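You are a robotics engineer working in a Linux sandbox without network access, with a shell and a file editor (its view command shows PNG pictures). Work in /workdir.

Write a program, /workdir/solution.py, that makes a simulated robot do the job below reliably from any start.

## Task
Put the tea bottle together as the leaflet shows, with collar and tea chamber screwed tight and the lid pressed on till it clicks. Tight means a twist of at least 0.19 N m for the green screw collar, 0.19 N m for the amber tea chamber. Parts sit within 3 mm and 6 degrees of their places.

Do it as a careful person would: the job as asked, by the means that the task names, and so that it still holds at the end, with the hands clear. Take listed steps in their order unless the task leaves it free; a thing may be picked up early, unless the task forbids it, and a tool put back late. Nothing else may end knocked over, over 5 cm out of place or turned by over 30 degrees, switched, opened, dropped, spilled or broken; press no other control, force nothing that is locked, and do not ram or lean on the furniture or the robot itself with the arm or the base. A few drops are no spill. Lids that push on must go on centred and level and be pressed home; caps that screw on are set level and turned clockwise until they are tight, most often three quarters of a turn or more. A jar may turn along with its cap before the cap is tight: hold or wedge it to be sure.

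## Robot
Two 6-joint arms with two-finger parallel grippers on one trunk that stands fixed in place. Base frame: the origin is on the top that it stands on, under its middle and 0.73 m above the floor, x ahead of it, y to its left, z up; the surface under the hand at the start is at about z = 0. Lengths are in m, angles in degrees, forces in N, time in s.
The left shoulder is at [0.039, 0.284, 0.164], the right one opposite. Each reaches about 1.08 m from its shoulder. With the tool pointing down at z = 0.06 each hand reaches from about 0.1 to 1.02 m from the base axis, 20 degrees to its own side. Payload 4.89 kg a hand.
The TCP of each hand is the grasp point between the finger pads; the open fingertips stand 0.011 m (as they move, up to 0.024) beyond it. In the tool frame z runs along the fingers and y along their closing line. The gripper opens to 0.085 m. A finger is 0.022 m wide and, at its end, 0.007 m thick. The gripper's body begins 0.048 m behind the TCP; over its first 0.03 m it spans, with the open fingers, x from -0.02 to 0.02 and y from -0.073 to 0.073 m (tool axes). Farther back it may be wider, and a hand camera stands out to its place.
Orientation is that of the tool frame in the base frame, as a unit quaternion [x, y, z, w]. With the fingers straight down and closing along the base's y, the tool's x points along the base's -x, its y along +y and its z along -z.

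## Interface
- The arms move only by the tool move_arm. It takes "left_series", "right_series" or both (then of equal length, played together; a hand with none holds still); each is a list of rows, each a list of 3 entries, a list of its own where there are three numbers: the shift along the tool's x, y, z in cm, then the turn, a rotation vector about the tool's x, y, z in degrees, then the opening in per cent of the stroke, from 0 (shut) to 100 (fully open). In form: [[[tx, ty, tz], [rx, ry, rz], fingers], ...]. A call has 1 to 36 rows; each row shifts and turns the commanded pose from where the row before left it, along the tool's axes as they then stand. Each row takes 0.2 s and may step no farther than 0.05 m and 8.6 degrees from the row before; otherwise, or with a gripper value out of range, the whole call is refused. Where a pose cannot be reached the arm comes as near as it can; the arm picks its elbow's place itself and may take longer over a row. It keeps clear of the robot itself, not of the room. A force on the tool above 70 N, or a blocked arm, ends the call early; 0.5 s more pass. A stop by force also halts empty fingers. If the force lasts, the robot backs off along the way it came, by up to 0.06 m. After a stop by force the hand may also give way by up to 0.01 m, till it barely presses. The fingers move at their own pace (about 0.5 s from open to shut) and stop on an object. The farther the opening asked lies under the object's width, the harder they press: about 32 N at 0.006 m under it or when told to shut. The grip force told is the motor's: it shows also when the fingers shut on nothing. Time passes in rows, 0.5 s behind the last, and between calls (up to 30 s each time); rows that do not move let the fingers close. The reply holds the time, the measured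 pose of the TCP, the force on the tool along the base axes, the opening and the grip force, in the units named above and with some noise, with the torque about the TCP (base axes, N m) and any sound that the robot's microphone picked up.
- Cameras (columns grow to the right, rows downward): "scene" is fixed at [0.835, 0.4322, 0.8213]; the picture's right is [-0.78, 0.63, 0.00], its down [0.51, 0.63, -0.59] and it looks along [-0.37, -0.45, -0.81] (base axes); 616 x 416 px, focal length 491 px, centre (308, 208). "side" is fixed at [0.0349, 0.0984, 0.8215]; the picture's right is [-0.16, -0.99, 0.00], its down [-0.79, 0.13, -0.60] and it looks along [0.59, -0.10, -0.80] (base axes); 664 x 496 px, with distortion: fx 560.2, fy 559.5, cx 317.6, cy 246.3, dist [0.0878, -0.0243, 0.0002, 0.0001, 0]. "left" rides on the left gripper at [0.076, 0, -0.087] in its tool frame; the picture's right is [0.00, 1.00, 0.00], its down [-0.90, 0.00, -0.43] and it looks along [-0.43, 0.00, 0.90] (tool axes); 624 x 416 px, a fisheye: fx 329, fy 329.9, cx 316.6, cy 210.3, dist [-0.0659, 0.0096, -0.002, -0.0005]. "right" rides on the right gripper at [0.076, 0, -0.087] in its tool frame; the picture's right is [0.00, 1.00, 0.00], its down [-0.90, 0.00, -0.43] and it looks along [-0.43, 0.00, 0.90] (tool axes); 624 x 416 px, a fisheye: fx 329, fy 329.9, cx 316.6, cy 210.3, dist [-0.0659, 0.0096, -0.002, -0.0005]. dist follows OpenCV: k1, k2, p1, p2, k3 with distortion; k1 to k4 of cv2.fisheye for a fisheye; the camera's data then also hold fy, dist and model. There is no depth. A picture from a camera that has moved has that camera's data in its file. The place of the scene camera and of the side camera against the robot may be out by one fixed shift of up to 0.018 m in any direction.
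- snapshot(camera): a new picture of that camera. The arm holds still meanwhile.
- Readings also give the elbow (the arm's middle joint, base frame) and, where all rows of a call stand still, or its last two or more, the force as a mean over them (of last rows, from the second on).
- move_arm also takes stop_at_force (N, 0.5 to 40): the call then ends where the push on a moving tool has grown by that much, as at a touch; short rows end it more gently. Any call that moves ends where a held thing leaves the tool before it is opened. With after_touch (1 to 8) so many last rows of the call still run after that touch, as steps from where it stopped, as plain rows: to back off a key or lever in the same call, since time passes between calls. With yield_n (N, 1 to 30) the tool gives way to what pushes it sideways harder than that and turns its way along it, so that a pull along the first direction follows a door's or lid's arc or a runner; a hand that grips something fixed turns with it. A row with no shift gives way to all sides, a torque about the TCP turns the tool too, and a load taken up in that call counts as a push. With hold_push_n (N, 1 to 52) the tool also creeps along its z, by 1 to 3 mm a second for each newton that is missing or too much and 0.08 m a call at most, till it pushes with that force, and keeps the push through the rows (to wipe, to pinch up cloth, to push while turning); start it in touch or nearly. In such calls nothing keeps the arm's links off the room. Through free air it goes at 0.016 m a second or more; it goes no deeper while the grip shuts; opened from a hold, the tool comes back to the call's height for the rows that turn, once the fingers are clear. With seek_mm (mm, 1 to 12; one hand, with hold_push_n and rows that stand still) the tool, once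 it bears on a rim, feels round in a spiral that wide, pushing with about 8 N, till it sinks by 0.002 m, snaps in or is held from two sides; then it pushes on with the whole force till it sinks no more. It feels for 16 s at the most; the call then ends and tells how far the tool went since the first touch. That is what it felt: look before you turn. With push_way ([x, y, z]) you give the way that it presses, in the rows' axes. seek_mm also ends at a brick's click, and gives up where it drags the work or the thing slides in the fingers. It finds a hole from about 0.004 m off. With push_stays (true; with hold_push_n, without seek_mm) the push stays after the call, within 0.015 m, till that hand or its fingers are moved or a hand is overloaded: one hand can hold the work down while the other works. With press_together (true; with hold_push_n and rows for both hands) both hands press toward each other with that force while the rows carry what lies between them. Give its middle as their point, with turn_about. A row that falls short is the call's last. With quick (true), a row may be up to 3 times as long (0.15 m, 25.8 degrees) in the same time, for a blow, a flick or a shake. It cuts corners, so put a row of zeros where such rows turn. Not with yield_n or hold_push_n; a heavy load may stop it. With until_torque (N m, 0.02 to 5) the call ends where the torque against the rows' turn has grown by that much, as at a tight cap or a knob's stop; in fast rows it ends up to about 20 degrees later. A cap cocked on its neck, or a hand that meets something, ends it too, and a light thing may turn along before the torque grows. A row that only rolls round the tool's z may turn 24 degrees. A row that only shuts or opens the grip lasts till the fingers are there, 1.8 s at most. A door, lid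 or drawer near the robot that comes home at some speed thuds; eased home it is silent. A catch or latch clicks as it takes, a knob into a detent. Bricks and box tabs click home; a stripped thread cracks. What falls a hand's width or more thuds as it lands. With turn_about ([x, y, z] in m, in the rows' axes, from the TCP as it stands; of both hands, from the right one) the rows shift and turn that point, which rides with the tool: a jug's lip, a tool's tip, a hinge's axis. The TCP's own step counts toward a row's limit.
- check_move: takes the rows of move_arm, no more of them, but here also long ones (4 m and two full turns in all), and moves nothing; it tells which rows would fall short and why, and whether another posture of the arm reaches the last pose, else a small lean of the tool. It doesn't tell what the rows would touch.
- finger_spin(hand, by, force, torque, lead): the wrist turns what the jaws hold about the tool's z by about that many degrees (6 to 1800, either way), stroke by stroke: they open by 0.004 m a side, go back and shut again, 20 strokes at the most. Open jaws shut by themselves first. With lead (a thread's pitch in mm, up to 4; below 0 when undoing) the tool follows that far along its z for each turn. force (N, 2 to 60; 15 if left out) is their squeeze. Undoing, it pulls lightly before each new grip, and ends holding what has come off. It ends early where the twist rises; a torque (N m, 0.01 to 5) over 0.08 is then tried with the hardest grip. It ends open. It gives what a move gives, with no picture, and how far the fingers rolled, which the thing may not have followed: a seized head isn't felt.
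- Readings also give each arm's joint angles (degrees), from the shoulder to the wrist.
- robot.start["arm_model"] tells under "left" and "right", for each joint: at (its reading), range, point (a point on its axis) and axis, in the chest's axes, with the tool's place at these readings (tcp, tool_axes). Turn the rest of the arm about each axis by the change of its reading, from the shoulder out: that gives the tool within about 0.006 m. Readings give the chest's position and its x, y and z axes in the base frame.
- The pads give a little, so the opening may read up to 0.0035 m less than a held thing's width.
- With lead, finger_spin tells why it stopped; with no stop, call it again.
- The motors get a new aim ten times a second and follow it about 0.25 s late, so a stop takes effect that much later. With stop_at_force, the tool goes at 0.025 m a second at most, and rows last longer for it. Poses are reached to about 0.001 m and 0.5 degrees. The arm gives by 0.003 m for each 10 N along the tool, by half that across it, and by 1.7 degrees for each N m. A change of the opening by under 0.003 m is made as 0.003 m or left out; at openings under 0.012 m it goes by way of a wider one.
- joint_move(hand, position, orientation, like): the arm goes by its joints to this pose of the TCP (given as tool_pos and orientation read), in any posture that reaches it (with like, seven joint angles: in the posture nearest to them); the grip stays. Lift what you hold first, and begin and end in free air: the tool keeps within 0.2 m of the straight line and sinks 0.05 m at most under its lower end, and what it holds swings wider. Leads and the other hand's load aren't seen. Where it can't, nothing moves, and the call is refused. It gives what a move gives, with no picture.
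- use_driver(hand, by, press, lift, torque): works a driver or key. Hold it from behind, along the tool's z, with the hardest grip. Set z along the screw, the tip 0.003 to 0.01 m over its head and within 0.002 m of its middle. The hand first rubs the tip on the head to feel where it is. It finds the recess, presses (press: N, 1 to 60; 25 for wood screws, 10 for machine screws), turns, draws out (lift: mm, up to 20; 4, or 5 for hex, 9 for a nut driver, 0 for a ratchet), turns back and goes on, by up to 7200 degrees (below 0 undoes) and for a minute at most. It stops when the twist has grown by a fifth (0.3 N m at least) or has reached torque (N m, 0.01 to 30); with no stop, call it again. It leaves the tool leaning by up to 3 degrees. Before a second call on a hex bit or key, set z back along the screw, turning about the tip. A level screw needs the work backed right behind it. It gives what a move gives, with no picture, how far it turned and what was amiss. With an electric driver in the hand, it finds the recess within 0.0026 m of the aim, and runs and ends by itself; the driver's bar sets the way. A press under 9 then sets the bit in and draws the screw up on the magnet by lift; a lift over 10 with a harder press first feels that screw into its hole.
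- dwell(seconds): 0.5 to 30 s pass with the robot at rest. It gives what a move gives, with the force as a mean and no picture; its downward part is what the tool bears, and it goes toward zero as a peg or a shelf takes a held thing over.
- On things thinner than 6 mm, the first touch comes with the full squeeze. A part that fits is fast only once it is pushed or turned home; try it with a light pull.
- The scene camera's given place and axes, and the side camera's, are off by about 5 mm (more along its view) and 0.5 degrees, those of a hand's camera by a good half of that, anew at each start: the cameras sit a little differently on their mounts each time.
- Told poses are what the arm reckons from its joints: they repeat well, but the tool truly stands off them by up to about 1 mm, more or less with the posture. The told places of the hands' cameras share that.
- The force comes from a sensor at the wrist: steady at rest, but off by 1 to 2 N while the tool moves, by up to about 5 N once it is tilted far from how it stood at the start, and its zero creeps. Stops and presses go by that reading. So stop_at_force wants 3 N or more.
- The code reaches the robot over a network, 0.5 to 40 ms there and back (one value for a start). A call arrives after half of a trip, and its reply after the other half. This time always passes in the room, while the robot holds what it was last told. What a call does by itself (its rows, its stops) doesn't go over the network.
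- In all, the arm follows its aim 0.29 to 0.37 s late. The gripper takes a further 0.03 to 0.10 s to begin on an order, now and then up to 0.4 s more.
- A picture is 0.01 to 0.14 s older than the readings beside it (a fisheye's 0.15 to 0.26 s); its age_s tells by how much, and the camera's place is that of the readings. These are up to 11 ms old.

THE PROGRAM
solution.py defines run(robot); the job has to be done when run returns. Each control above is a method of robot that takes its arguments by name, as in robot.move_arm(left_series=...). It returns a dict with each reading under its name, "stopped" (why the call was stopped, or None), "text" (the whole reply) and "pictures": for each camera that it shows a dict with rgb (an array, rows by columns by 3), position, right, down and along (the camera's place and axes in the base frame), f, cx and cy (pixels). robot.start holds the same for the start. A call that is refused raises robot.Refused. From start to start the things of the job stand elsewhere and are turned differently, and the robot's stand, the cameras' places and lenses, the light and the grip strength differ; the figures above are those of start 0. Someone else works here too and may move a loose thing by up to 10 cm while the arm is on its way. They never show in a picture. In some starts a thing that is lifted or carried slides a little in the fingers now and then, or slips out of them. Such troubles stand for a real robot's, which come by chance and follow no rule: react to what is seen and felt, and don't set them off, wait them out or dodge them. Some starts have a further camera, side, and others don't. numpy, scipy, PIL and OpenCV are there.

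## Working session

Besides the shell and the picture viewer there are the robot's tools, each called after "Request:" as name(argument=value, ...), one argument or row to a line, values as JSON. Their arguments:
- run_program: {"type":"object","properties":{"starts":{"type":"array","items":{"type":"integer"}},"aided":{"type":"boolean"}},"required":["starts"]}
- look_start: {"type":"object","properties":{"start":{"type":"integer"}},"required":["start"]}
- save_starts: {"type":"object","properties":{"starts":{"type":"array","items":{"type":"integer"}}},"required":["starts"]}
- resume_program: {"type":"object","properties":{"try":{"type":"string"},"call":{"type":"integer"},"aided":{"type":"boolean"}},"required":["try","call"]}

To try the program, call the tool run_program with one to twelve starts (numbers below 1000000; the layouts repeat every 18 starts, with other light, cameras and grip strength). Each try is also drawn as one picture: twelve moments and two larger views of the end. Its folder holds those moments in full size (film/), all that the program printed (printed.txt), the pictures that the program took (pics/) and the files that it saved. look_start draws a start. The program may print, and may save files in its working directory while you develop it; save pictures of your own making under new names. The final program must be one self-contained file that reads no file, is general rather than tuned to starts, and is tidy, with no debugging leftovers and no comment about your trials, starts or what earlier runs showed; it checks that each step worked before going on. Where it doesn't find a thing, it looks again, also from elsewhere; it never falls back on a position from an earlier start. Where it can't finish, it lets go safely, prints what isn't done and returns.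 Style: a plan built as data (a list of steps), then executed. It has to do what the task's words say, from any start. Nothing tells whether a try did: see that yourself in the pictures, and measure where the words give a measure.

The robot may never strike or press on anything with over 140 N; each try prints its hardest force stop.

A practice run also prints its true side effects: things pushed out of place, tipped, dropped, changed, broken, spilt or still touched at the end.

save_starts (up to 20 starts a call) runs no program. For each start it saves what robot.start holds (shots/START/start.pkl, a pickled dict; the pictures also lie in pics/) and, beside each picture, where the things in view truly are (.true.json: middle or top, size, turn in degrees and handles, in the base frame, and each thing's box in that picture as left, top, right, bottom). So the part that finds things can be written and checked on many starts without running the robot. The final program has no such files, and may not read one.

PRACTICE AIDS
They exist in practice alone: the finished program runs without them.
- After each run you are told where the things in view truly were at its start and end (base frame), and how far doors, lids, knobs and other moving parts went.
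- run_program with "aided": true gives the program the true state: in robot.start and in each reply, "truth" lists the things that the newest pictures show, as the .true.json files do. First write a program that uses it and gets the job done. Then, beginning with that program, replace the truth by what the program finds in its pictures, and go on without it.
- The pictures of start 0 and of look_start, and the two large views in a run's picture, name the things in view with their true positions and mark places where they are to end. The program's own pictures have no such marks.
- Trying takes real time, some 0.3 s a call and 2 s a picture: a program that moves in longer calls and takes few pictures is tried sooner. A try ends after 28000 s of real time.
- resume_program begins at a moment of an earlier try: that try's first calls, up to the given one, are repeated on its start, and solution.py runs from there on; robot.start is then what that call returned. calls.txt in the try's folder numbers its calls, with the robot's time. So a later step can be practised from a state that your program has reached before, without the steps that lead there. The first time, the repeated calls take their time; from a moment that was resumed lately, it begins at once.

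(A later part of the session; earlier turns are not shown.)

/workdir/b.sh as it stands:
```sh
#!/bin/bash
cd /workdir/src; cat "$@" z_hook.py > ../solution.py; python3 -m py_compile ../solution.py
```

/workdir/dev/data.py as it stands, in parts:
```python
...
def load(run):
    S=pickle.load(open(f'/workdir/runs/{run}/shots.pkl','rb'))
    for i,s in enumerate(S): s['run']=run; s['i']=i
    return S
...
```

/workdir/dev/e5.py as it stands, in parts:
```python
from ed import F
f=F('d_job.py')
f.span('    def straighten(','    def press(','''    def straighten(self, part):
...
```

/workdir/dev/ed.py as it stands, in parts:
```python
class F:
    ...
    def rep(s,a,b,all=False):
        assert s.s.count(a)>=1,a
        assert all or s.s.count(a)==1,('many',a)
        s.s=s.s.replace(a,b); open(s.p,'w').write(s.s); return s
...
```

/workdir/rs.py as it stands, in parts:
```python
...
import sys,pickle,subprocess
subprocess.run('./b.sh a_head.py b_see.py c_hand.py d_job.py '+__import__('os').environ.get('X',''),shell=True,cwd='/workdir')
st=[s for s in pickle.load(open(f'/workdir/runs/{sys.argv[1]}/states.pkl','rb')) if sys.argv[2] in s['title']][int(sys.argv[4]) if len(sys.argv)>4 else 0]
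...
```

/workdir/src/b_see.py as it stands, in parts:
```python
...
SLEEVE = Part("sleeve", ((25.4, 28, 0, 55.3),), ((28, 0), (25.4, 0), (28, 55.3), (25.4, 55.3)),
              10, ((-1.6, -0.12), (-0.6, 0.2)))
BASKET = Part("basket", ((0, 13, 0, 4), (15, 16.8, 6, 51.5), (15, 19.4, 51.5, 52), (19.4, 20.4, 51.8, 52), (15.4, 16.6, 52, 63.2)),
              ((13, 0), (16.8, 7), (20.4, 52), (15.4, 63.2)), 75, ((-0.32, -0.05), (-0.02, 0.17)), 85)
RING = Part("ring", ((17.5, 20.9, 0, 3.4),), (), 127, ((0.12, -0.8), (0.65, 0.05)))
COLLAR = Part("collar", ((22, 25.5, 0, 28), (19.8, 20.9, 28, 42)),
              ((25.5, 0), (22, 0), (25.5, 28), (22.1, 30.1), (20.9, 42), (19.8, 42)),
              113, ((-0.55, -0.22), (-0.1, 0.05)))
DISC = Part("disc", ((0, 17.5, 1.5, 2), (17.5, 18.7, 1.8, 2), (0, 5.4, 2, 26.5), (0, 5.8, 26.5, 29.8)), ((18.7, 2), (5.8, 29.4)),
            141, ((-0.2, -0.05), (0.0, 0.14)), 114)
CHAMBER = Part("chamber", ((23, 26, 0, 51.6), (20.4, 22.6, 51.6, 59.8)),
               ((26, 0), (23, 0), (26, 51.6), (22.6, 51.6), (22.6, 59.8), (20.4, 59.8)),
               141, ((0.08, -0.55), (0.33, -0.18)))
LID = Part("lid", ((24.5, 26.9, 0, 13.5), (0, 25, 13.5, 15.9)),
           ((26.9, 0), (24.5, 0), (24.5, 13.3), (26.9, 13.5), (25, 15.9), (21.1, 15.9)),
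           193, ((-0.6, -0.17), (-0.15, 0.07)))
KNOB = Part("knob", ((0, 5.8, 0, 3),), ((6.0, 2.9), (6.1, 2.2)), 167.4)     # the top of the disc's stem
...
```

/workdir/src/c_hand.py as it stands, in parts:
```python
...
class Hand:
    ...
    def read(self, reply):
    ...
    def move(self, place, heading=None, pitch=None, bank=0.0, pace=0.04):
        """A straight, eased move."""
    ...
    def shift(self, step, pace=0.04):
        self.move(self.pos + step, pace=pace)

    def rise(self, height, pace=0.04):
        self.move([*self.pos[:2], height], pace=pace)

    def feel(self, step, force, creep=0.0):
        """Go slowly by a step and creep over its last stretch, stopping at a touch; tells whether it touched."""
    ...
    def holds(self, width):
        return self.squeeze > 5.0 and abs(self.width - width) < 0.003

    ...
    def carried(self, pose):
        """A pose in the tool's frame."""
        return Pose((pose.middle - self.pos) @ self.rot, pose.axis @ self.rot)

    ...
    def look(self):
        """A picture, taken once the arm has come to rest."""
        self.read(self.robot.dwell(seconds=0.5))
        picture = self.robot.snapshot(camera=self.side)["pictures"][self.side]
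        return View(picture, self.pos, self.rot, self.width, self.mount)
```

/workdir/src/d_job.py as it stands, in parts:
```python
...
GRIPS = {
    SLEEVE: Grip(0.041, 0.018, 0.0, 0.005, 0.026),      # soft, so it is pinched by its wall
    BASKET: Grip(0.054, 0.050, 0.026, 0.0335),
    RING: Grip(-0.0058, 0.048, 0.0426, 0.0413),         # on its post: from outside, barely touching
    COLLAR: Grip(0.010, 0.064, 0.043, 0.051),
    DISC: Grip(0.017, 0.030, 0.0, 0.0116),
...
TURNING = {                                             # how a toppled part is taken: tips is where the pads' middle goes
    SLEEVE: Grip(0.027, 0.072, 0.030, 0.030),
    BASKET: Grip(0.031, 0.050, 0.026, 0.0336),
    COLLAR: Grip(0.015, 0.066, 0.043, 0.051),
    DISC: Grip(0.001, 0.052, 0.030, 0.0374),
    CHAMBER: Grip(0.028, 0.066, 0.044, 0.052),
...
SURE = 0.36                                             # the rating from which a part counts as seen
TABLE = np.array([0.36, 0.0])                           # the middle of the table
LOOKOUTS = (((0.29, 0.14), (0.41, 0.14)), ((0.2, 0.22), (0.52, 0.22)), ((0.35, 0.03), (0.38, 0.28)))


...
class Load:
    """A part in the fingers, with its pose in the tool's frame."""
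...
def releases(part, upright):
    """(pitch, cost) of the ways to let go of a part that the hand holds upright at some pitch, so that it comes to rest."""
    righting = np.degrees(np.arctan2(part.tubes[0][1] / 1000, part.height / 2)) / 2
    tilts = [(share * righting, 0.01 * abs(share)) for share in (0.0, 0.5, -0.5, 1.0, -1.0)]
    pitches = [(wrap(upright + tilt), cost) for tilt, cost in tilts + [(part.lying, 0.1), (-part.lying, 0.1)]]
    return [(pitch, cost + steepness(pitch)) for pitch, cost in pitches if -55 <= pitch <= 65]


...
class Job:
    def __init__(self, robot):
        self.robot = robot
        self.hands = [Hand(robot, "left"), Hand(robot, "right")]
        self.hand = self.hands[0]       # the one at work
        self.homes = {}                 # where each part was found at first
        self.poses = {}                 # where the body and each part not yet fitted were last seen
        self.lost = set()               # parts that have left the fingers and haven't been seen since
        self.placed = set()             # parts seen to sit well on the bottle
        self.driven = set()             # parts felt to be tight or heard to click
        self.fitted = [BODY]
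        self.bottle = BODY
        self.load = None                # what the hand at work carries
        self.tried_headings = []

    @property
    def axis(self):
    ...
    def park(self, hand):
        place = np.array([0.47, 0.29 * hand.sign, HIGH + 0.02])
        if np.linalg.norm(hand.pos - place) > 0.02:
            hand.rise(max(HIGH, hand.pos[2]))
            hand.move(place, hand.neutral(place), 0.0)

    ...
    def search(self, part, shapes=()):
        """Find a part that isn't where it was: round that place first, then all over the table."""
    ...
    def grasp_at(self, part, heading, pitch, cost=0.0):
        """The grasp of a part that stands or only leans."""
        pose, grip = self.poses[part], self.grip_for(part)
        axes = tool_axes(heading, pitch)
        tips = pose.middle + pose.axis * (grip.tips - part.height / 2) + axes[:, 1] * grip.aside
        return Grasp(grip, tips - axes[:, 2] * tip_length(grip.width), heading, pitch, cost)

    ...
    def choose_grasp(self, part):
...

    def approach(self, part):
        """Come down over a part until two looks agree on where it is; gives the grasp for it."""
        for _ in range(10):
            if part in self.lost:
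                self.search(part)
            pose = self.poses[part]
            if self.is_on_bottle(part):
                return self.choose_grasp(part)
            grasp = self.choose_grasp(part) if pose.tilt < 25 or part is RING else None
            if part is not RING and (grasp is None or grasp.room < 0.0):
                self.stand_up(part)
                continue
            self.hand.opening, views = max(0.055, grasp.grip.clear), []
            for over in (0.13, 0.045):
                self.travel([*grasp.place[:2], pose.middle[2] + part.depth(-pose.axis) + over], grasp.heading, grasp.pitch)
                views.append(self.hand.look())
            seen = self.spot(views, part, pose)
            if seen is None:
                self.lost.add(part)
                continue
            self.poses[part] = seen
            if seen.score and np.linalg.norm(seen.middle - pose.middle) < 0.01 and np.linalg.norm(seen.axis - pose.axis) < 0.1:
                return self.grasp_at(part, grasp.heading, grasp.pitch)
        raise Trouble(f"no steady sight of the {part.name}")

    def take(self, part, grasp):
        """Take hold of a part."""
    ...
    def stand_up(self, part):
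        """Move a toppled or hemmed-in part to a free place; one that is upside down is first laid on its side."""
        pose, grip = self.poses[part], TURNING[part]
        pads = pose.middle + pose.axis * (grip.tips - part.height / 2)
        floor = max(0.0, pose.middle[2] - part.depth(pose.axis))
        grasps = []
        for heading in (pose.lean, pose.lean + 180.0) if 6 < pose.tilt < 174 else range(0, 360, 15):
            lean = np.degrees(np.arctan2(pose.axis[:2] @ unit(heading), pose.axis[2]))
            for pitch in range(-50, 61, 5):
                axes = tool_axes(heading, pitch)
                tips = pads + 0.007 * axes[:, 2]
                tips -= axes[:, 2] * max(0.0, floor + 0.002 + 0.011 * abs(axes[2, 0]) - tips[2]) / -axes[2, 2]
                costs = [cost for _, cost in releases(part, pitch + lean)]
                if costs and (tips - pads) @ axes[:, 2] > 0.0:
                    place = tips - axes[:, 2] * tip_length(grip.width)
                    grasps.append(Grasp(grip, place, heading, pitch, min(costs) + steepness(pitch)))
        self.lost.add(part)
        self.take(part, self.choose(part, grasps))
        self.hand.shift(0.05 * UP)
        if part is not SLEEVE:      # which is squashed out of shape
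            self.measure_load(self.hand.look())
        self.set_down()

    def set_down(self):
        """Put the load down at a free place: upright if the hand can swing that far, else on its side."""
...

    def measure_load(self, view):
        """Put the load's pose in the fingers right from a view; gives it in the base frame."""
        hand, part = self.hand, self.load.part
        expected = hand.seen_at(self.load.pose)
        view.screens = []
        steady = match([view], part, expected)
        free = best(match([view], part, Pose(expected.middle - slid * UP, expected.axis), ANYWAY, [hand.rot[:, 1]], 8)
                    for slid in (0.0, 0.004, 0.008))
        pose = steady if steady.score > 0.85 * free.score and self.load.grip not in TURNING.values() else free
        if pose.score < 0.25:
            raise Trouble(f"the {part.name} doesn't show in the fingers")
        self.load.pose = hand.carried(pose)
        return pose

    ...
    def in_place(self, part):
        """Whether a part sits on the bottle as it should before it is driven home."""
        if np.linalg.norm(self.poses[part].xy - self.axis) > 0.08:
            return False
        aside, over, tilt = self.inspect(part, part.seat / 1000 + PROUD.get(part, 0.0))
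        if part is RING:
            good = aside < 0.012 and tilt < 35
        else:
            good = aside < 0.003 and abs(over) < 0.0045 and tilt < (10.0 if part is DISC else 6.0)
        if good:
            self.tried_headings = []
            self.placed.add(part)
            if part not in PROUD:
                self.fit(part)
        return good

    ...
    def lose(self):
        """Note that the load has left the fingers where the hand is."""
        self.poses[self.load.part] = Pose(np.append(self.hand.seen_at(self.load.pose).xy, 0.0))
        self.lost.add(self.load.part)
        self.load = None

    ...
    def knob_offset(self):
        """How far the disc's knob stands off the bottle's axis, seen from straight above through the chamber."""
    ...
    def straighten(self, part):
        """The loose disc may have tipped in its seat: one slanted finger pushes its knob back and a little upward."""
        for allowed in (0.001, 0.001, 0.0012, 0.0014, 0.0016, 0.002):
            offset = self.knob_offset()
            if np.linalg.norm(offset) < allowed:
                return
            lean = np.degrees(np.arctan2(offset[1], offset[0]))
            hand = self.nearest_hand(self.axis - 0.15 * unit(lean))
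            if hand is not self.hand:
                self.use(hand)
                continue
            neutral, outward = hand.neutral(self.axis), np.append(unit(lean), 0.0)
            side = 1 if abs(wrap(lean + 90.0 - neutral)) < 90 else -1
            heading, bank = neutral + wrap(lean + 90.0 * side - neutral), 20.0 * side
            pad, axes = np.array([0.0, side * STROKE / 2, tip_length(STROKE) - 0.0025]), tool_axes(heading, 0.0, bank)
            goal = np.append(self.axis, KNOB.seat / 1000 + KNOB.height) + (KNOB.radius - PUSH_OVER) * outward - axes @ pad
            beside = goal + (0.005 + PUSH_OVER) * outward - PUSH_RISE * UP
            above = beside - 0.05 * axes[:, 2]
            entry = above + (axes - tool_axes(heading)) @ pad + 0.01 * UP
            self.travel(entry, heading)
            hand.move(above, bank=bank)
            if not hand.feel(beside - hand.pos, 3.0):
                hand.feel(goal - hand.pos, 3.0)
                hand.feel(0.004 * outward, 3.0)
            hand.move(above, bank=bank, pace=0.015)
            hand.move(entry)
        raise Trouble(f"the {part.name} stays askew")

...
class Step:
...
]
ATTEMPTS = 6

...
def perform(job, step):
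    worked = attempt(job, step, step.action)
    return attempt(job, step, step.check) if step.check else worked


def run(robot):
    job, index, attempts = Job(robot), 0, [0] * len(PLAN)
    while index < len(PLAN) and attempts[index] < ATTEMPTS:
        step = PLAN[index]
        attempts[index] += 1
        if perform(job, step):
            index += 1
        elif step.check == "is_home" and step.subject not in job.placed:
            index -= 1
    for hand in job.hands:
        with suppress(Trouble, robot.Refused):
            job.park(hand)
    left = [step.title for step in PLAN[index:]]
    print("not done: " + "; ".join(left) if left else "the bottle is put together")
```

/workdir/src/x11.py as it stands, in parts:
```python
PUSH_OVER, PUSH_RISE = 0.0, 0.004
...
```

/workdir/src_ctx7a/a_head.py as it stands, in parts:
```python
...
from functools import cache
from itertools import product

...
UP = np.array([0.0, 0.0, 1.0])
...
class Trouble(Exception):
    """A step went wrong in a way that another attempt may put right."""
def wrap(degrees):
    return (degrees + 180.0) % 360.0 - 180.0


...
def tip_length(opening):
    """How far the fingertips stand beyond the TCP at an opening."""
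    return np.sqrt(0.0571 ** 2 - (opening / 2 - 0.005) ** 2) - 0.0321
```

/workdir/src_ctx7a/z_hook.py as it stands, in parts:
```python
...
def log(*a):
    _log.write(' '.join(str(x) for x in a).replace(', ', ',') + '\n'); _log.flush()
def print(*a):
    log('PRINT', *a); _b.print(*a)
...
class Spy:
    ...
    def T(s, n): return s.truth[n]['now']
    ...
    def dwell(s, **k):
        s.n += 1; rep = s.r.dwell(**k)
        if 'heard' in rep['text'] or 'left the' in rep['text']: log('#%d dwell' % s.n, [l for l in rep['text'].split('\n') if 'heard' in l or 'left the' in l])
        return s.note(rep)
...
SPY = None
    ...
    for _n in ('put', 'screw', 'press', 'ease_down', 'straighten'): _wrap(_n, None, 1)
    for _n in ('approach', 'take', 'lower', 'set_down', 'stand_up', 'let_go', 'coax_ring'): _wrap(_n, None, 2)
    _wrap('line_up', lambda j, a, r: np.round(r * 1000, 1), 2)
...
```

```bash
cd /workdir; cat src/x9.py; sed -n 60,360p src/b_see.py
```

```text
def drop_test(self, part):
    rng = np.random.default_rng(int(abs(self.homes[part].xy).sum() * 1e6) + SPY.n)
    if part is SLEEVE and REACHMAP:
        for hand in self.hands:
            self.use(hand)
            for y in (0.2, 0.1, 0.0, -0.1, -0.2):
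                log('REACH', hand.side, y, ''.join('#' if hand.reaches([(np.array([x, y, z]), hand.neutral(np.array([x, y])), 0.0) for z in (0.2, 0.04)]) else '.' for x in (0.0, 0.04, 0.08, 0.12, 0.16, 0.6, 0.68, 0.74)))
    for _ in range(3):
        self.take(part, self.approach(part))
        hand = self.hand
        xy = self.homes[part].xy + (self.axis - self.homes[part].xy) * rng.uniform(0, 0.4)
        hand.rise(0.2); hand.move([*xy, rng.uniform(0.17, 0.22)], None, rng.uniform(-1, 1) * 20 + 25 * rng.choice([-1, 1]))
        hand.grip(self.load.grip.clear if part is not RING else 0.06); self.lose(); hand.shift(0.03 * UP); hand.read(self.robot.dwell(seconds=2)); hand.shift(0.01 * UP)
        t = SPY.T(part.name); log('RESULT dropped', part.name, t['centre'], t['tilt'])
        if t['tilt'] > 5 or part is RING: break
def mend(self, part):
    self.take(part, self.approach(part))
    t = SPY.T(part.name); log('RESULT retaken', part.name, t['centre'], t['tilt'])
    self.hand.shift(0.05 * UP); self.measure_load(self.hand.look())
    self.set_down(); self.search(part)
Job.drop_test, Job.mend = drop_test, mend
REACHMAP = True
PLAN = PLAN[:3] + [Step(a + " " + p.name, a, p) for p in (SLEEVE, BASKET, COLLAR, DISC, CHAMBER, LID, RING) for a in ("drop_test", "mend")]
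def run(robot):
    job = Job(robot)
    for step in PLAN:
        for _ in range(4 if step.action != 'drop_test' else 1):
            if perform(job, step): break
        else: print('FAILED', step.title)

@dataclass
class Pose:
    """Where a part's middle is and which way its top points, and how well a picture bears that out."""
    middle: np.ndarray
    axis: np.ndarray = field(default_factory=UP.copy)
    score: float = 0.0

    @property
    def xy(self):
        return self.middle[:2]

    @property
    def tilt(self):
        return np.degrees(np.arccos(np.clip(self.axis[2], -1, 1)))

    @property
    def lean(self):
        """The heading toward which its top leans."""
        return np.degrees(np.arctan2(self.axis[1], self.axis[0]))

    def frame(self):
        side = np.cross(self.axis, [1.0, 0, 0] if abs(self.axis[0]) < 0.8 else [0, 1.0, 0])
        side /= np.linalg.norm(side)
        return np.column_stack([side, np.cross(self.axis, side), self.axis])


def leaning(tilt, heading):
    return np.append(np.sin(np.radians(tilt)) * unit(heading), np.cos(np.radians(tilt)))


def standing(part, xy, foot):
    return Pose(np.append(xy, foot + part.height / 2))


def hidden_by(part, pose, points, eye):
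    """Which points have one of a part's walls between them and the eye."""
    frame, foot = pose.frame(), pose.middle - pose.axis * part.height / 2
    points = (points - foot) @ frame * 1000
    rays = (eye - foot) @ frame * 1000 - points
    rays /= np.linalg.norm(rays, axis=1, keepdims=True)
    hidden = np.zeros(len(points), bool)
    rise = np.where(abs(rays[:, 2]) < 1e-6, 1e-6, rays[:, 2])
    nearest = -(points[:, :2] * rays[:, :2]).sum(1) / np.maximum((rays[:, :2] ** 2).sum(1), 1e-9)
    for inner, outer, low, high in part.tubes:
        ends = (np.array([[low + 0.1], [high - 0.1]]) - points[:, 2]) / rise
        enter, leave = np.maximum(ends.min(0), 0.0), ends.max(0)
        radii = [np.hypot(*(points[:, :2] + rays[:, :2] * t[:, None]).T)
                 for t in (enter, leave, np.clip(nearest, enter, leave))]
        hidden |= (leave > enter) & (radii[2] < outer - 0.1) & (np.maximum(radii[0], radii[1]) > inner + 0.1)
    return hidden


def outline(part, pose, eye, spacing=3.0):
    """Points and tangents (base frame) along the edges of a part that can be seen from the eye."""
    frame = pose.frame()
    foot = pose.middle - pose.axis * part.height / 2
    near = frame.T @ (eye - foot) * 1000
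    points, tangents = [], []

    def circle(radius, height):
        angle = np.linspace(0, 2 * np.pi, int(2 * np.pi * radius / spacing), endpoint=False)
        cos, sin = np.cos(angle), np.sin(angle)
        return np.column_stack([radius * cos, radius * sin, 0 * cos + height]), np.column_stack([-sin, cos, 0 * cos])

    if part is RING:
        inner, outer, _, thickness = part.tubes[0]
        core, along = circle((inner + outer) / 2, thickness / 2)
        across = np.cross(along, near - core)
        across *= thickness / 2 / np.linalg.norm(across, axis=1, keepdims=True)
        return foot + np.vstack([core + across, core - across]) @ frame.T / 1000, np.vstack([along, along]) @ frame.T
    for radius, height in part.edges:
        spots, along = circle(radius, height)
        points.append(spots)
        tangents.append(along)
    away = np.hypot(*near[:2])
    for _, radius, low, high in part.tubes + part.glass:
        if away > radius and high - low > 5:
            heights = np.arange(low + spacing / 2, high, spacing)
            for angle in np.arctan2(near[1], near[0]) + np.array([1, -1]) * np.arccos(radius / away):
                points.append([[radius * np.cos(angle), radius * np.sin(angle), z] for z in heights])
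                tangents.append(np.tile(UP, (len(heights), 1)))
    points, tangents = foot + np.vstack(points) @ frame.T / 1000, np.vstack(tangents) @ frame.T
    seen = ~hidden_by(part, pose, points, eye)
    return points[seen], tangents[seen]


# ---------------------------------------------------------------- seeing

class View:
    """A picture from a hand camera, with the hand's state at that moment."""

    def __init__(self, picture, tool_pos, tool_rot, width, mount):
        self.picture, self.tool_pos, self.tool_rot, self.width = picture, tool_pos, tool_rot, width
        self.image = np.sqrt(cv2.GaussianBlur(picture["rgb"].astype(np.float32), (0, 0), 0.6) / 255 + 0.02)
        self.screens = []           # (part, pose) of what stands in the way
        self.open = np.ones(self.image.shape[:2], np.float32)       # 0 where edges are known to be another part's
        self.remount(mount)
        across, down = (cv2.Sobel(self.image, cv2.CV_32F, *order, scale=1 / 8) for order in ((1, 0), (0, 1)))
        xx, yy, xy = (across ** 2).sum(2), (down ** 2).sum(2), (across * down).sum(2)
        slope = np.sqrt(xx + yy) + 1e-6
        self.grain = np.dstack([xx - yy, 2 * xy]) / (slope * (slope + 0.03))[..., None]

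    def remount(self, mount):
        """Correct the camera's told place by a shift and a turn in its own axes."""
        axes = np.column_stack([self.picture[name] for name in ("right", "down", "along")])
        self.eye = np.array(self.picture["position"]) + axes @ mount[:3]
        self.axes = axes @ Rotation.from_rotvec(mount[3:]).as_matrix()

    def project(self, points):
        picture = self.picture
        x, y, z = ((points - self.eye) @ self.axes).T
        radial = np.maximum(np.hypot(x, y), 1e-9)
        angle = np.minimum(np.arctan2(radial, z), 1.4)
        scale = angle * np.polyval([*picture["dist"][::-1], 1.0], angle ** 2) / radial
        return np.column_stack([picture["f"] * scale * x + picture["cx"], picture["fy"] * scale * y + picture["cy"]])

    def frames(self, points):
        """Which points lie within the picture."""
        pixels = self.project(points)
        rows, columns = self.image.shape[:2]
        inside = (pixels > 3).all(1) & (pixels < [columns - 4, rows - 4]).all(1)
        return inside & (np.hypot(*(pixels - [self.picture["cx"], self.picture["cy"]]).T) < 0.95 * self.picture["f"])

    def shows(self, points):
        """Which points lie within the picture and not behind the gripper."""
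        shown = self.frames(points)
        eye = (self.eye - self.tool_pos) @ self.tool_rot
        rays = (points - self.tool_pos) @ self.tool_rot - eye
        tip, half = tip_length(self.width), self.width / 2
        for face in (0.012, 0.0, -0.012):
            reach = (face - eye[0]) / np.minimum(rays[:, 0], -1e-6)
            _, y, z = (eye + rays * reach[:, None]).T
            outer = np.minimum(half + 0.011 + 0.6 * np.maximum(tip - 0.015 - z, 0), 0.078)
            inner = half - 0.0012 - np.maximum(tip - 0.04 - z, 0)
            shown &= ~((reach < 1) & (z < tip + 0.0015) & (((abs(y) > inner) & (abs(y) < outer)) | (z < -0.045)))
        return shown

    def trace(self, part, pose, spacing=3.0):
        """The part's visible edges: points, their pixels, the pixels' normals, and the share not hidden."""
        points, tangents = outline(part, pose, self.eye, spacing)
        shown = self.shows(points)
        for screen in self.screens:
            shown &= ~hidden_by(*screen, points, self.eye)
        points, tangents = points[shown], tangents[shown]
        pixels = self.project(points)
        along = self.project(points + 0.0005 * tangents) - pixels
        normals = along[:, ::-1] * [1, -1] / np.maximum(np.linalg.norm(along, axis=1, keepdims=True), 1e-9)
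        return points, pixels, normals, shown.mean()

    def blank(self, part, pose):
        """Pass over the edges within a part's outline from now on."""
        hull = cv2.convexHull(self.project(outline(part, pose, self.eye)[0]).round().astype(np.int32))
        cv2.fillConvexPoly(self.open, hull, 0.0)
        cv2.polylines(self.open, [hull], True, 0.0, 4)
        self.grain *= self.open[..., None]

    def sample(self, pixels):
        return cv2.remap(self.image, np.float32(pixels), None, cv2.INTER_CUBIC, borderMode=cv2.BORDER_REPLICATE)

    def nearest_edges(self, pixels, normals, reach):
        """For each pixel, how far along its normal the picture's edge lies, and how strong that is (0 to 1)."""
        offsets = np.arange(-reach - 1.0, reach + 1.01, 0.5)
        colours = self.sample(pixels[:, None] + normals[:, None] * offsets[:, None])
        slope = np.linalg.norm(colours[:, 2:] - colours[:, :-2], axis=2)
        before, here, after = slope[:, :-2], slope[:, 1:-1], slope[:, 2:]
        offsets = offsets[2:-2]
        merit = ((here >= before) & (here > after)) * here / (here + 0.03) * np.exp(-0.5 * (offsets / reach) ** 2)
        best = np.arange(len(pixels)), merit.argmax(1)
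        before, here, after = before[best], here[best], after[best]
        between = 0.25 * (after - before) / np.maximum(2 * here - before - after, 1e-6)
        gaps = offsets[best[1]] + np.clip(between, -0.25, 0.25)
        unclaimed = cv2.remap(self.open, np.float32(pixels + normals * gaps[:, None])[None], None, cv2.INTER_NEAREST)[0]
        return gaps, unclaimed * (merit[best] > 0) * here / (here + 0.03)

    def misfit(self, part, pose, reach, motions):
        """Rows along a part's edges: how far the picture's edge lies off, its strength, and what each motion does."""
        points, pixels, normals, _ = self.trace(part, pose, 2.0)
        if len(points) < 20:
            return np.zeros((0, 2 + len(motions(points))))
        slopes = [((self.project(points + 1e-4 * motion) - pixels) * normals).sum(1) / 1e-4 for motion in motions(points)]
        return np.column_stack([*self.nearest_edges(pixels, normals, reach), *slopes])

    def pixels_per_metre(self, place):
        return self.picture["f"] / np.linalg.norm(place - self.eye)

    def support(self, grain, pixels, normals):
        """How well the picture's edges run along the model's, for each row of pixels."""
        found = cv2.remap(grain, np.asarray(pixels, np.float32), None, cv2.INTER_LINEAR)
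        wanted = np.column_stack([normals[:, 0] ** 2 - normals[:, 1] ** 2, 2 * normals[:, 0] * normals[:, 1]])
        return found.reshape(len(found), -1) @ np.float32(wanted).ravel() / len(normals)

    def tint(self, pixels):
        """The median redness and blueness at some pixels."""
        red, green, blue = np.median(2 * np.log(np.maximum(self.sample(pixels[None])[0], 0.1)), 0)
        return np.array([red - green, blue - green])

    def likeness(self, part, pose):
        """How well the colour just inside a part's outline suits it, from 0 to 1."""
        pixels = self.trace(part, pose)[1]
        if not part.colour or len(pixels) < 12:
            return 1.0
        hull = cv2.convexHull(pixels.astype(np.float32))[:, 0]
        inward = pixels.mean(0) - hull
        inward *= 0.0017 * self.pixels_per_metre(pose.middle) / np.linalg.norm(inward, axis=1, keepdims=True)
        colour = self.tint(hull + inward)
        excess = (colour - np.clip(colour, *part.colour)) / ([0.08, 0.08] if pose.tilt < 25 else [0.15, 0.2])
        likeness = np.exp(-excess @ excess)
        facing = pose.axis @ (self.eye - pose.middle) / np.linalg.norm(self.eye - pose.middle)
        if part is LID and abs(facing) > 0.7:       # its top is steel, its inside green
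            steel = self.tint(hull + 8 * inward)[0] > colour[0] + 0.08
            likeness *= 1.0 if steel == (facing > 0) else 0.7
        return likeness

    def rating(self, part, pose):
        """How sure it is, by its edges, that a part shows at a pose."""
        _, pixels, normals, share = self.trace(part, pose, 2.5)
        if len(pixels) < 15:
            return 0.0
        gaps, strength = self.nearest_edges(pixels, normals, 1.5)
        closeness = np.mean(strength * np.exp(-0.5 * (gaps / 0.7) ** 2))
        return (self.support(self.grain, pixels[None], normals)[0] + closeness) / 2 * share ** 0.25


def candidates(views, part, rests, centre, reach, count):
    """The poses with the best edge support in all views on a grid round a centre; rests are (height of middle, axis)."""
    scale = max(view.pixels_per_metre(np.append(centre, rests[0][0])) for view in views)
    step = np.clip((2.4 if len(views) > 1 else 1.6) / scale, 0.0015, 0.003)
    cell = 20 * step
    fine = np.arange(-9.5, 10) * step
    shifts = np.stack(np.meshgrid(fine, fine), -1).reshape(-1, 2).astype(np.float32)
    grains = [cv2.GaussianBlur(view.grain, (0, 0), 0.5 * step * scale) for view in views]
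    coarse = cell * np.arange(-round(reach / cell), round(reach / cell) + 1)
    cells = centre + np.stack(np.meshgrid(coarse, coarse), -1).reshape(-1, 2)
    found = []
    for xy, (height, axis) in product(cells[np.linalg.norm(cells - centre, axis=1) < reach + cell / 2], rests):
        middle, supports = np.append(xy, height), []
        for view, grain in zip(views, grains):
            if not view.frames(middle[None])[0] or np.linalg.norm(middle - view.eye) > 0.6:
                continue
            points, pixels, normals, share = view.trace(part, Pose(middle, axis), 6.0)
            if share >= 0.4:
                slopes = np.float32([(view.project(points + 0.001 * way) - pixels).ravel() / 0.001 for way in LEVEL])
                shifted = (np.float32(pixels).ravel() + shifts @ slopes).reshape(len(shifts), -1, 2)
                supports.append(view.support(grain, shifted, normals) * share ** 0.5)
        if len(supports) >= min(2, len(views)):
            support = np.sum(supports, 0) / (len(supports) + 0.5)
            found.append(Pose(middle + np.append(shifts[support.argmax()], 0), axis, support.max()))
    return sorted(found, key=lambda pose: -pose.score)[:count]


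def robust_step(rows, reach, stiffness, offset=0.0):
    """The amounts of the motions that close the gaps best, with stray edges counting little."""
    gaps, strength, slopes = rows[:, 0], rows[:, 1], rows[:, 2:]
    step = np.zeros(slopes.shape[1])
    for _ in range(4):
        weighted = slopes.T * strength ** 2 / (1 + ((gaps - slopes @ step) / (0.3 * reach)) ** 2)
        step = np.linalg.solve(weighted @ slopes + np.eye(len(step)) * stiffness, weighted @ gaps - stiffness * offset)
    return step


def match(views, part, pose, shifts=LEVEL, turns=(), widest=5, coloured=False):
    """Move a pose along some directions and about some axes till its edges meet those in the views, and rate it."""
    pose = Pose(pose.middle.copy(), pose.axis.copy())
    shifts, turns = np.reshape(shifts, (-1, 3)), np.reshape(turns, (-1, 3)) / part.radius

    def motions(points):
        return [*shifts, *(np.cross(turn, points - pose.middle) for turn in turns)]

    for reach in REACHES[REACHES <= widest]:
        step = robust_step(np.vstack([view.misfit(part, pose, reach, motions) for view in views]), reach, 1e4)
        pose.middle += step[:len(shifts)] @ shifts
        pose.axis = Rotation.from_rotvec(step[len(shifts):] @ turns).apply(pose.axis)
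    pose.score = np.mean([view.rating(part, pose) * (view.likeness(part, pose) if coloured else 1.0) for view in views])
    return pose


def best(poses):
    return max(poses, key=lambda pose: pose.score, default=Pose(np.zeros(3)))


def calibrate(sightings, poses, mount):
    """The camera's error on its mount, from standing parts seen from several sides; poses are put right too."""
    parts = list(poses)
    stiffness = np.array([0.003 ** -2] * 3 + [0.006 ** -2] * 3 + [1e3] * 2 * len(parts))
    for reach in (5, 5, 4, 4, 3, 3, 2, 2, 2, 1.5, 1.5, 1.5):
        rows = []
        for view, part in sightings:
            view.remount(mount)
            rows.append(view.misfit(part, poses[part], reach, lambda points: [
                *-view.axes.T, *(np.cross(points - view.eye, axis) for axis in view.axes.T),
                *(way * (other is part) for other in parts for way in LEVEL)]))
        step = robust_step(np.vstack(rows), reach, stiffness, np.append(mount, np.zeros(2 * len(parts))))
        mount = mount + step[:6]
        for part, shift in zip(parts, step[6:].reshape(-1, 2)):
            poses[part].middle[:2] += shift
    for view, _ in sightings:
        view.remount(mount)
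    return mount
```

```bash
cd /workdir; cp -r src src_ctx8a; cd dev; cat ed.py; python3 - <<'E'
from ed import F
f=F('d_job.py')
f.rep('''TABLE = np.array([0.36, 0.0])                           # the middle of the table
''','''TABLE = np.array([0.36, 0.0])                           # the middle of the table
MEETING = np.array([0.38, 0.0, 0.42])                   # where one hand passes a part to the other
''')
f.rep('''    def approach(self, part):
        """Come down over a part until two looks agree on where it is; gives the grasp for it."""
        for _ in range(10):
''','''    def fetch(self, part):
        """Come down over a part until two looks agree on where it is, and take it by its top."""
        for _ in range(10):
            if self.load:
                return
''')
f.rep('''                return self.choose_grasp(part)
''','''                return self.take(part, self.choose_grasp(part))
''')
f.rep('''                return self.grasp_at(part, grasp.heading, grasp.pitch)
''','''                return self.take(part, self.grasp_at(part, grasp.heading, grasp.pitch))
''')
f.rep('''        self.take(part, self.approach(part))
''','''        self.fetch(part)
''')
f.rep('''        """Move a toppled or hemmed-in part to a free place; one that is upside down is first laid on its side."""
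        pose, grip = self.poses[part], TURNING[part]
''','''        """Pass a toppled part to the other hand, or move a leaning or hemmed-in one to a free place."""
        pose, grip = self.poses[part], TURNING[part]
        passing = pose.tilt > 60 and part is not SLEEVE
''')
f.rep('''                costs = [cost for _, cost in releases(part, pitch + lean)]
''','''                costs = [cost for _, cost in releases(part, pitch + lean)]
                if passing:
                    costs = [0.0] * bool(abs(wrap(pitch + lean)) > 99)
''')
f.rep('''            self.measure_load(self.hand.look())
        self.set_down()

''','''            self.measure_load(self.hand.look())
        if passing:
            self.hand_over()
        else:
            self.set_down()

    def hand_over(self):
        """Turn the load's top toward the other hand, in mid-air, and let that one take it."""
        giver, taker = self.hand, self.hands[self.hand is self.hands[0]]
        part, grip, side = self.load.part, GRIPS[self.load.part], np.sign(self.load.upright)
        giver.rise(MEETING[2])
        giver.move(MEETING, 180.0 + 90.0 * giver.sign * side)
        giver.move(MEETING, pitch=self.load.upright - 80.0 * side)
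        pose = self.measure_load(giver.look())
        bank = giver.sign * pose.tilt
        place = pose.middle + pose.axis * (grip.tips - part.height / 2 + tip_length(grip.width))
        ready = place + 0.1 * pose.axis
        try:
            taker.opening = grip.clear
            taker.move(ready + 0.1 * pose.axis, 180.0, 0.0)
            taker.move(ready, bank=bank)
            taker.move(place + 0.04 * pose.axis, bank=bank)
            taker.feel(place - taker.pos, 6.0)
            taker.grip(grip.asked)
            if not taker.holds(grip.width):
                raise Trouble(f"the {taker.side} hand missed the {part.name}")
        except Trouble:
            taker.grip(grip.clear)
            taker.move(ready, bank=bank)
            self.park(taker)
            raise
        giver.grip(self.load.grip.clear)
        self.hand, self.load = taker, Load(part, grip, taker.carried(pose))
        giver.shift(-0.1 * giver.rot[:, 2])
        self.park(giver)
        taker.move(MEETING)
        self.measure_load(taker.look(), loose=True)

''')
f.rep('''    def measure_load(self, view):''','''    def measure_load(self, view, loose=False):''')
f.rep('''self.measure_load(self.hand.look())
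        if passing''','''self.measure_load(self.hand.look(), loose=True)
        if passing''')
f.rep('''pose = self.measure_load(giver.look())''','''pose = self.measure_load(giver.look(), loose=True)''')
f.rep('''and self.load.grip not in TURNING.values() else free''','''and not loose else free''')
# disc
f.rep('''        else:
            good = aside < 0.003 and abs(over) < 0.0045 and tilt < (10.0 if part is DISC else 6.0)
''','''        elif part is DISC:          # it tips easily in its seat, so it is laid in again a few times for a level rest
            good = aside < 0.003 and abs(over) < 0.0045 and tilt < (2.6 if len(self.tried_headings) < 4 else 10.0)
        else:
            good = aside < 0.003 and abs(over) < 0.0045 and tilt < 6.0
''')
f.rep('''        for allowed in (0.001, 0.001, 0.0012, 0.0014, 0.0016, 0.002):
            offset = self.knob_offset()
            if np.linalg.norm(offset) < allowed:
                return
''','''        for allowed, rise in zip(np.linspace(0.001, 0.002, 10), cycle((0.002, 0.006))):
            offset = self.knob_offset()
            if np.linalg.norm(offset) < allowed:
                return
''')
f.rep('(KNOB.radius - PUSH_OVER) * outward','(KNOB.radius - 0.001) * outward')
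f.rep('(0.005 + PUSH_OVER) * outward - PUSH_RISE * UP','0.006 * outward - rise * UP')
f.rep('''        raise Trouble(f"the {part.name} stays askew")''','''        self.flaws.append(f"level the {part.name}")''')
f.rep('''        self.tried_headings = []

    @property''','''        self.tried_headings = []        # of the grasps at the part in hand
        self.flaws = []                 # what was left undone without holding up the rest

    @property''')
f.rep('ATTEMPTS = 6','ATTEMPTS = 8')
f.rep('left = [step.title for step in PLAN[index:]]','left = job.flaws + [step.title for step in PLAN[index:]]')
F('a_head.py').rep('from itertools import product','from itertools import cycle, product')
F('z_hook.py').rep("('approach', 'take',","('fetch', 'hand_over', 'take',")
E
cd ..; cat > src/x9.py <<'E'

def drop_test(self, part):
    rng = np.random.default_rng(int(abs(self.homes[part].xy).sum() * 1e6) + SPY.n)
    for _ in range(4):
        self.fetch(part)
        hand = self.hand
        xy = self.homes[part].xy + (self.axis - self.homes[part].xy) * rng.uniform(0, 0.4)
        hand.rise(0.25); hand.move([*xy, 0.25]); hand.move([*xy, rng.uniform(0.17, 0.22)], None, rng.uniform(-1, 1) * 20 + 25 * rng.choice([-1, 1]))
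        hand.grip(self.load.grip.clear if part is not RING else 0.06); self.lose(); hand.shift(0.03 * UP); hand.read(self.robot.dwell(seconds=2)); hand.shift(0.01 * UP)
        t = SPY.T(part.name); log('RESULT dropped', part.name, t['centre'], t['tilt'])
        if t['tilt'] > 5 or part is RING: break
def mend(self, part):
    self.fetch(part)
    t = SPY.T(part.name); log('RESULT retaken', part.name, t['centre'], t['tilt'])
    self.hand.shift(0.05 * UP); self.measure_load(self.hand.look())
    self.set_down(); self.search(part)
Job.drop_test, Job.mend = drop_test, mend
PLAN = PLAN[:3] + [Step(a + " " + p.name, a, p) for p in (LID, CHAMBER, COLLAR, BASKET, DISC) for a in ("drop_test", "mend")]
def run(robot):
    job = Job(robot)
    for step in PLAN:
        for _ in range(3 if step.action != 'drop_test' else 1):
            if perform(job, step): break
        else: print('FAILED', step.title)
E
./b.sh a_head.py b_see.py c_hand.py d_job.py x9.py; python3 -c "import solution"; rm -f log.txt
```

```text
class F:
    def __init__(s,p): s.p='/workdir/src/'+p; s.s=open(s.p).read()
    def rep(s,a,b,all=False):
        assert s.s.count(a)>=1,a
        assert all or s.s.count(a)==1,('many',a)
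        s.s=s.s.replace(a,b); open(s.p,'w').write(s.s); return s
    def span(s,a,b,new):
        i=s.s.index(a); j=s.s.index(b,i+1) if b else len(s.s)
        s.s=s.s[:i]+new+s.s[j:]; open(s.p,'w').write(s.s); return s
```

Request:
run_program(
  starts=[400,402],
  aided=true,
)

```text
start 400: the program ran to its end; ended at 338 s after 295 calls; force stops 0; side effects: tb lid is still touched; picture: runs/041_start400/film.png
truly, at the start (base frame, m): tea bottle body middle [0.44, -0.064, 0.063], turned 115.0 degrees; teal grip sleeve middle [0.423, -0.289, 0.034], turned 91.0 degrees; steel strainer basket middle [0.421, -0.213, 0.038], turned 91.0 degrees; orange seal ring middle [0.521, -0.211, 0.021], turned 91.0 degrees; steel sieve disc middle [0.495, 0.188, 0.022], turned 94.0 degrees; green screw collar middle [0.5, 0.112, 0.028], turned 94.0 degrees; amber tea chamber middle [0.4, 0.106, 0.037], turned 94.0 degrees; tea bottle lid middle [0.395, 0.182, 0.015], turned 94.0 degrees; grey tea bottle tray middle [0.472, -0.25, 0.012], turned 91.0 degrees; cream tea bottle tray middle [0.448, 0.147, 0.007], turned 94.0 degrees; tea bottle leaflet middle [0.176, -0.099, 0.133], turned 96.0 degrees
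truly, at the end (base frame, m): tea bottle body middle [0.44, -0.064, 0.063], turned 115.0 degrees; teal grip sleeve middle [0.423, -0.289, 0.034], turned 91.0 degrees; steel strainer basket middle [0.421, -0.213, 0.038], turned 91.0 degrees; orange seal ring middle [0.521, -0.211, 0.021], turned 91.0 degrees; steel sieve disc middle [0.495, 0.188, 0.022], turned 94.0 degrees; green screw collar middle [0.5, 0.112, 0.028], turned 94.0 degrees; amber tea chamber middle [0.44, 0.124, 0.037], turned 89.0 degrees; tea bottle lid middle [0.38, -0.016, 0.42], turned -9.0 degrees; cream tea bottle tray middle [0.448, 0.147, 0.007], turned 94.0 degrees; tea bottle leaflet middle [0.18, -0.097, 0.133], turned 96.0 degrees
mend lid: the fingers met something on their way down to the lid
mend lid: the fingers met something on their way down to the lid
mend lid: row 1 steps farther than a row can; nothing moved
FAILED mend lid
drop_test chamber: row 1 steps farther than a row can; nothing moved
FAILED drop_test chamber
mend chamber: row 1 steps farther than a row can; nothing moved
mend chamber: row 1 steps farther than a row can; nothing moved
mend chamber: row 1 steps farther than a row can; nothing moved
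FAILED mend chamber
drop_test collar: row 1 steps farther than a row can; nothing moved
FAILED drop_test collar
mend collar: row 1 steps farther than a row can; nothing moved
mend collar: row 1 steps farther than a row can; nothing moved
mend collar: row 1 steps farther than a row can; nothing moved
FAILED mend collar
drop_test basket: row 1 steps farther than a row can; nothing moved
FAILED drop_test basket
mend basket: row 1 steps farther than a row can; nothing moved
mend basket: row 1 steps farther than a row can; nothing moved
mend basket: row 1 steps farther than a row can; nothing moved
FAILED mend basket
drop_test disc: row 1 steps farther than a row can; nothing moved
FAILED drop_test disc
mend disc: row 1 steps farther than a row can; nothing moved
mend disc: row 1 steps farther than a row can; nothing moved
mend disc: row 1 steps farther than a row can; nothing moved
FAILED mend disc

start 402: the program ran to its end; ended at 1590 s after 789 calls; force stops 0; side effects: none; picture: runs/041_start402/film.png
truly, at the start (base frame, m): tea bottle body middle [0.47, -0.03, 0.063], turned 107.0 degrees; teal grip sleeve middle [0.457, -0.216, 0.034], turned 78.0 degrees; steel strainer basket middle [0.473, -0.142, 0.038], turned 78.0 degrees; orange seal ring middle [0.571, -0.163, 0.021], turned 78.0 degrees; steel sieve disc middle [0.58, 0.238, 0.022], turned 90.0 degrees; green screw collar middle [0.58, 0.162, 0.028], turned 90.0 degrees; amber tea chamber middle [0.48, 0.162, 0.037], turned 90.0 degrees; tea bottle lid middle [0.48, 0.238, 0.015], turned 90.0 degrees; grey tea bottle tray middle [0.514, -0.189, 0.012], turned 78.0 degrees; cream tea bottle tray middle [0.53, 0.2, 0.007], turned 90.0 degrees; tea bottle leaflet middle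 [0.227, 0.1, 0.133], turned 74.0 degrees
truly, at the end (base frame, m): tea bottle body middle [0.47, -0.03, 0.063], turned 107.0 degrees; teal grip sleeve middle [0.458, -0.216, 0.034], turned 78.0 degrees; steel strainer basket middle [0.472, -0.144, 0.038], turned 73.0 degrees; orange seal ring middle [0.572, -0.163, 0.021], turned 77.0 degrees; steel sieve disc middle [0.578, 0.234, 0.022], turned 94.0 degrees; green screw collar middle [0.478, 0.163, 0.028], turned 4.0 degrees; amber tea chamber middle [0.549, 0.203, 0.033], turned 140.0 degrees; tea bottle lid middle [0.476, 0.238, 0.015], turned 147.0 degrees; cream tea bottle tray middle [0.53, 0.2, 0.007], turned 90.0 degrees; grey tea bottle tray middle [0.514, -0.189, 0.012], turned 78.0 degrees; tea bottle leaflet middle [0.216, 0.095, 0.133], turned 75.0 degrees; yellow t-shirt middle [0.317, -0.535, 0.011], its own corners (two of the hem, then the upper outer ends) [[0.207, -0.563, 0.013], [0.208, -0.487, 0.008], [0.287, -0.469, 0.009], [0.288, -0.598, 0.011]], the middle of its top edge [0.205, -0.54, 0.009], 28% lying open
mend chamber: the fingers met something on their way down to the chamber
mend chamber: the fingers met something on their way down to the chamber
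mend chamber: the fingers met something on their way down to the chamber
FAILED mend chamber
drop_test disc: there is no way to take the disc
FAILED drop_test disc
mend disc: the fingers missed the disc
mend disc: the fingers missed the disc
mend disc: the fingers missed the disc
FAILED mend disc
```

```bash
cd /workdir; for d in runs/041*; do echo $d; grep -h 'RESULT\|PRINT\|Error\|hand_over' $d/log.txt | cut -c1-200; done
```

```text
runs/041_start400
RESULT dropped lid [0.382,0.03,0.008] 180
PRINT mend lid: the fingers met something on their way down to the lid
PRINT mend lid: the fingers met something on their way down to the lid
-- hand_over 
#167 snap left [35] hand_over 
PRINT mend lid: row 1 steps farther than a row can; nothing moved
PRINT FAILED mend lid
PRINT drop_test chamber: row 1 steps farther than a row can; nothing moved
PRINT FAILED drop_test chamber
RESULT retaken chamber [0.44,0.124,0.037] 0
PRINT mend chamber: row 1 steps farther than a row can; nothing moved
RESULT retaken chamber [0.44,0.124,0.037] 0
PRINT mend chamber: row 1 steps farther than a row can; nothing moved
RESULT retaken chamber [0.44,0.124,0.037] 0
PRINT mend chamber: row 1 steps farther than a row can; nothing moved
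PRINT FAILED mend chamber
PRINT drop_test collar: row 1 steps farther than a row can; nothing moved
PRINT FAILED drop_test collar
RESULT retaken collar [0.5,0.112,0.028] 0
PRINT mend collar: row 1 steps farther than a row can; nothing moved
RESULT retaken collar [0.5,0.112,0.028] 0
PRINT mend collar: row 1 steps farther than a row can; nothing moved
RESULT retaken collar [0.5,0.112,0.028] 0
PRINT mend collar: row 1 steps farther than a row can; nothing moved
PRINT FAILED mend collar
PRINT drop_test basket: row 1 steps farther than a row can; nothing moved
PRINT FAILED drop_test basket
RESULT retaken basket [0.421,-0.213,0.038] 0
PRINT mend basket: row 1 steps farther than a row can; nothing moved
RESULT retaken basket [0.421,-0.213,0.038] 0
PRINT mend basket: row 1 steps farther than a row can; nothing moved
RESULT retaken basket [0.421,-0.213,0.038] 0
PRINT mend basket: row 1 steps farther than a row can; nothing moved
PRINT FAILED mend basket
PRINT drop_test disc: row 1 steps farther than a row can; nothing moved
PRINT FAILED drop_test disc
RESULT retaken disc [0.495,0.188,0.022] 0
PRINT mend disc: row 1 steps farther than a row can; nothing moved
RESULT retaken disc [0.495,0.188,0.022] 0
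PRINT mend disc: row 1 steps farther than a row can; nothing moved
RESULT retaken disc [0.495,0.188,0.022] 0
PRINT mend disc: row 1 steps farther than a row can; nothing moved
PRINT FAILED mend disc
runs/041_start402
RESULT dropped lid [0.438,0.281,0.017] 21
RESULT retaken lid [0.439,0.281,0.017] 21
RESULT dropped chamber [0.549,0.203,0.032] 90
PRINT mend chamber: the fingers met something on their way down to the chamber
PRINT mend chamber: the fingers met something on their way down to the chamber
PRINT mend chamber: the fingers met something on their way down to the chamber
PRINT FAILED mend chamber
RESULT dropped collar [0.525,0.137,0.033] 13
RESULT retaken collar [0.479,0.164,0.028] 0
RESULT dropped basket [0.527,-0.129,0.025] 85
-- hand_over 
#629 snap right [124] hand_over 
#641 snap left [125] hand_over 
RESULT retaken basket [0.381,-0.001,0.373] 1
#644 snap left [126] hand_over 
PRINT drop_test disc: there is no way to take the disc
PRINT FAILED drop_test disc
PRINT mend disc: the fingers missed the disc
PRINT mend disc: the fingers missed the disc
PRINT mend disc: the fingers missed the disc
PRINT FAILED mend disc
```

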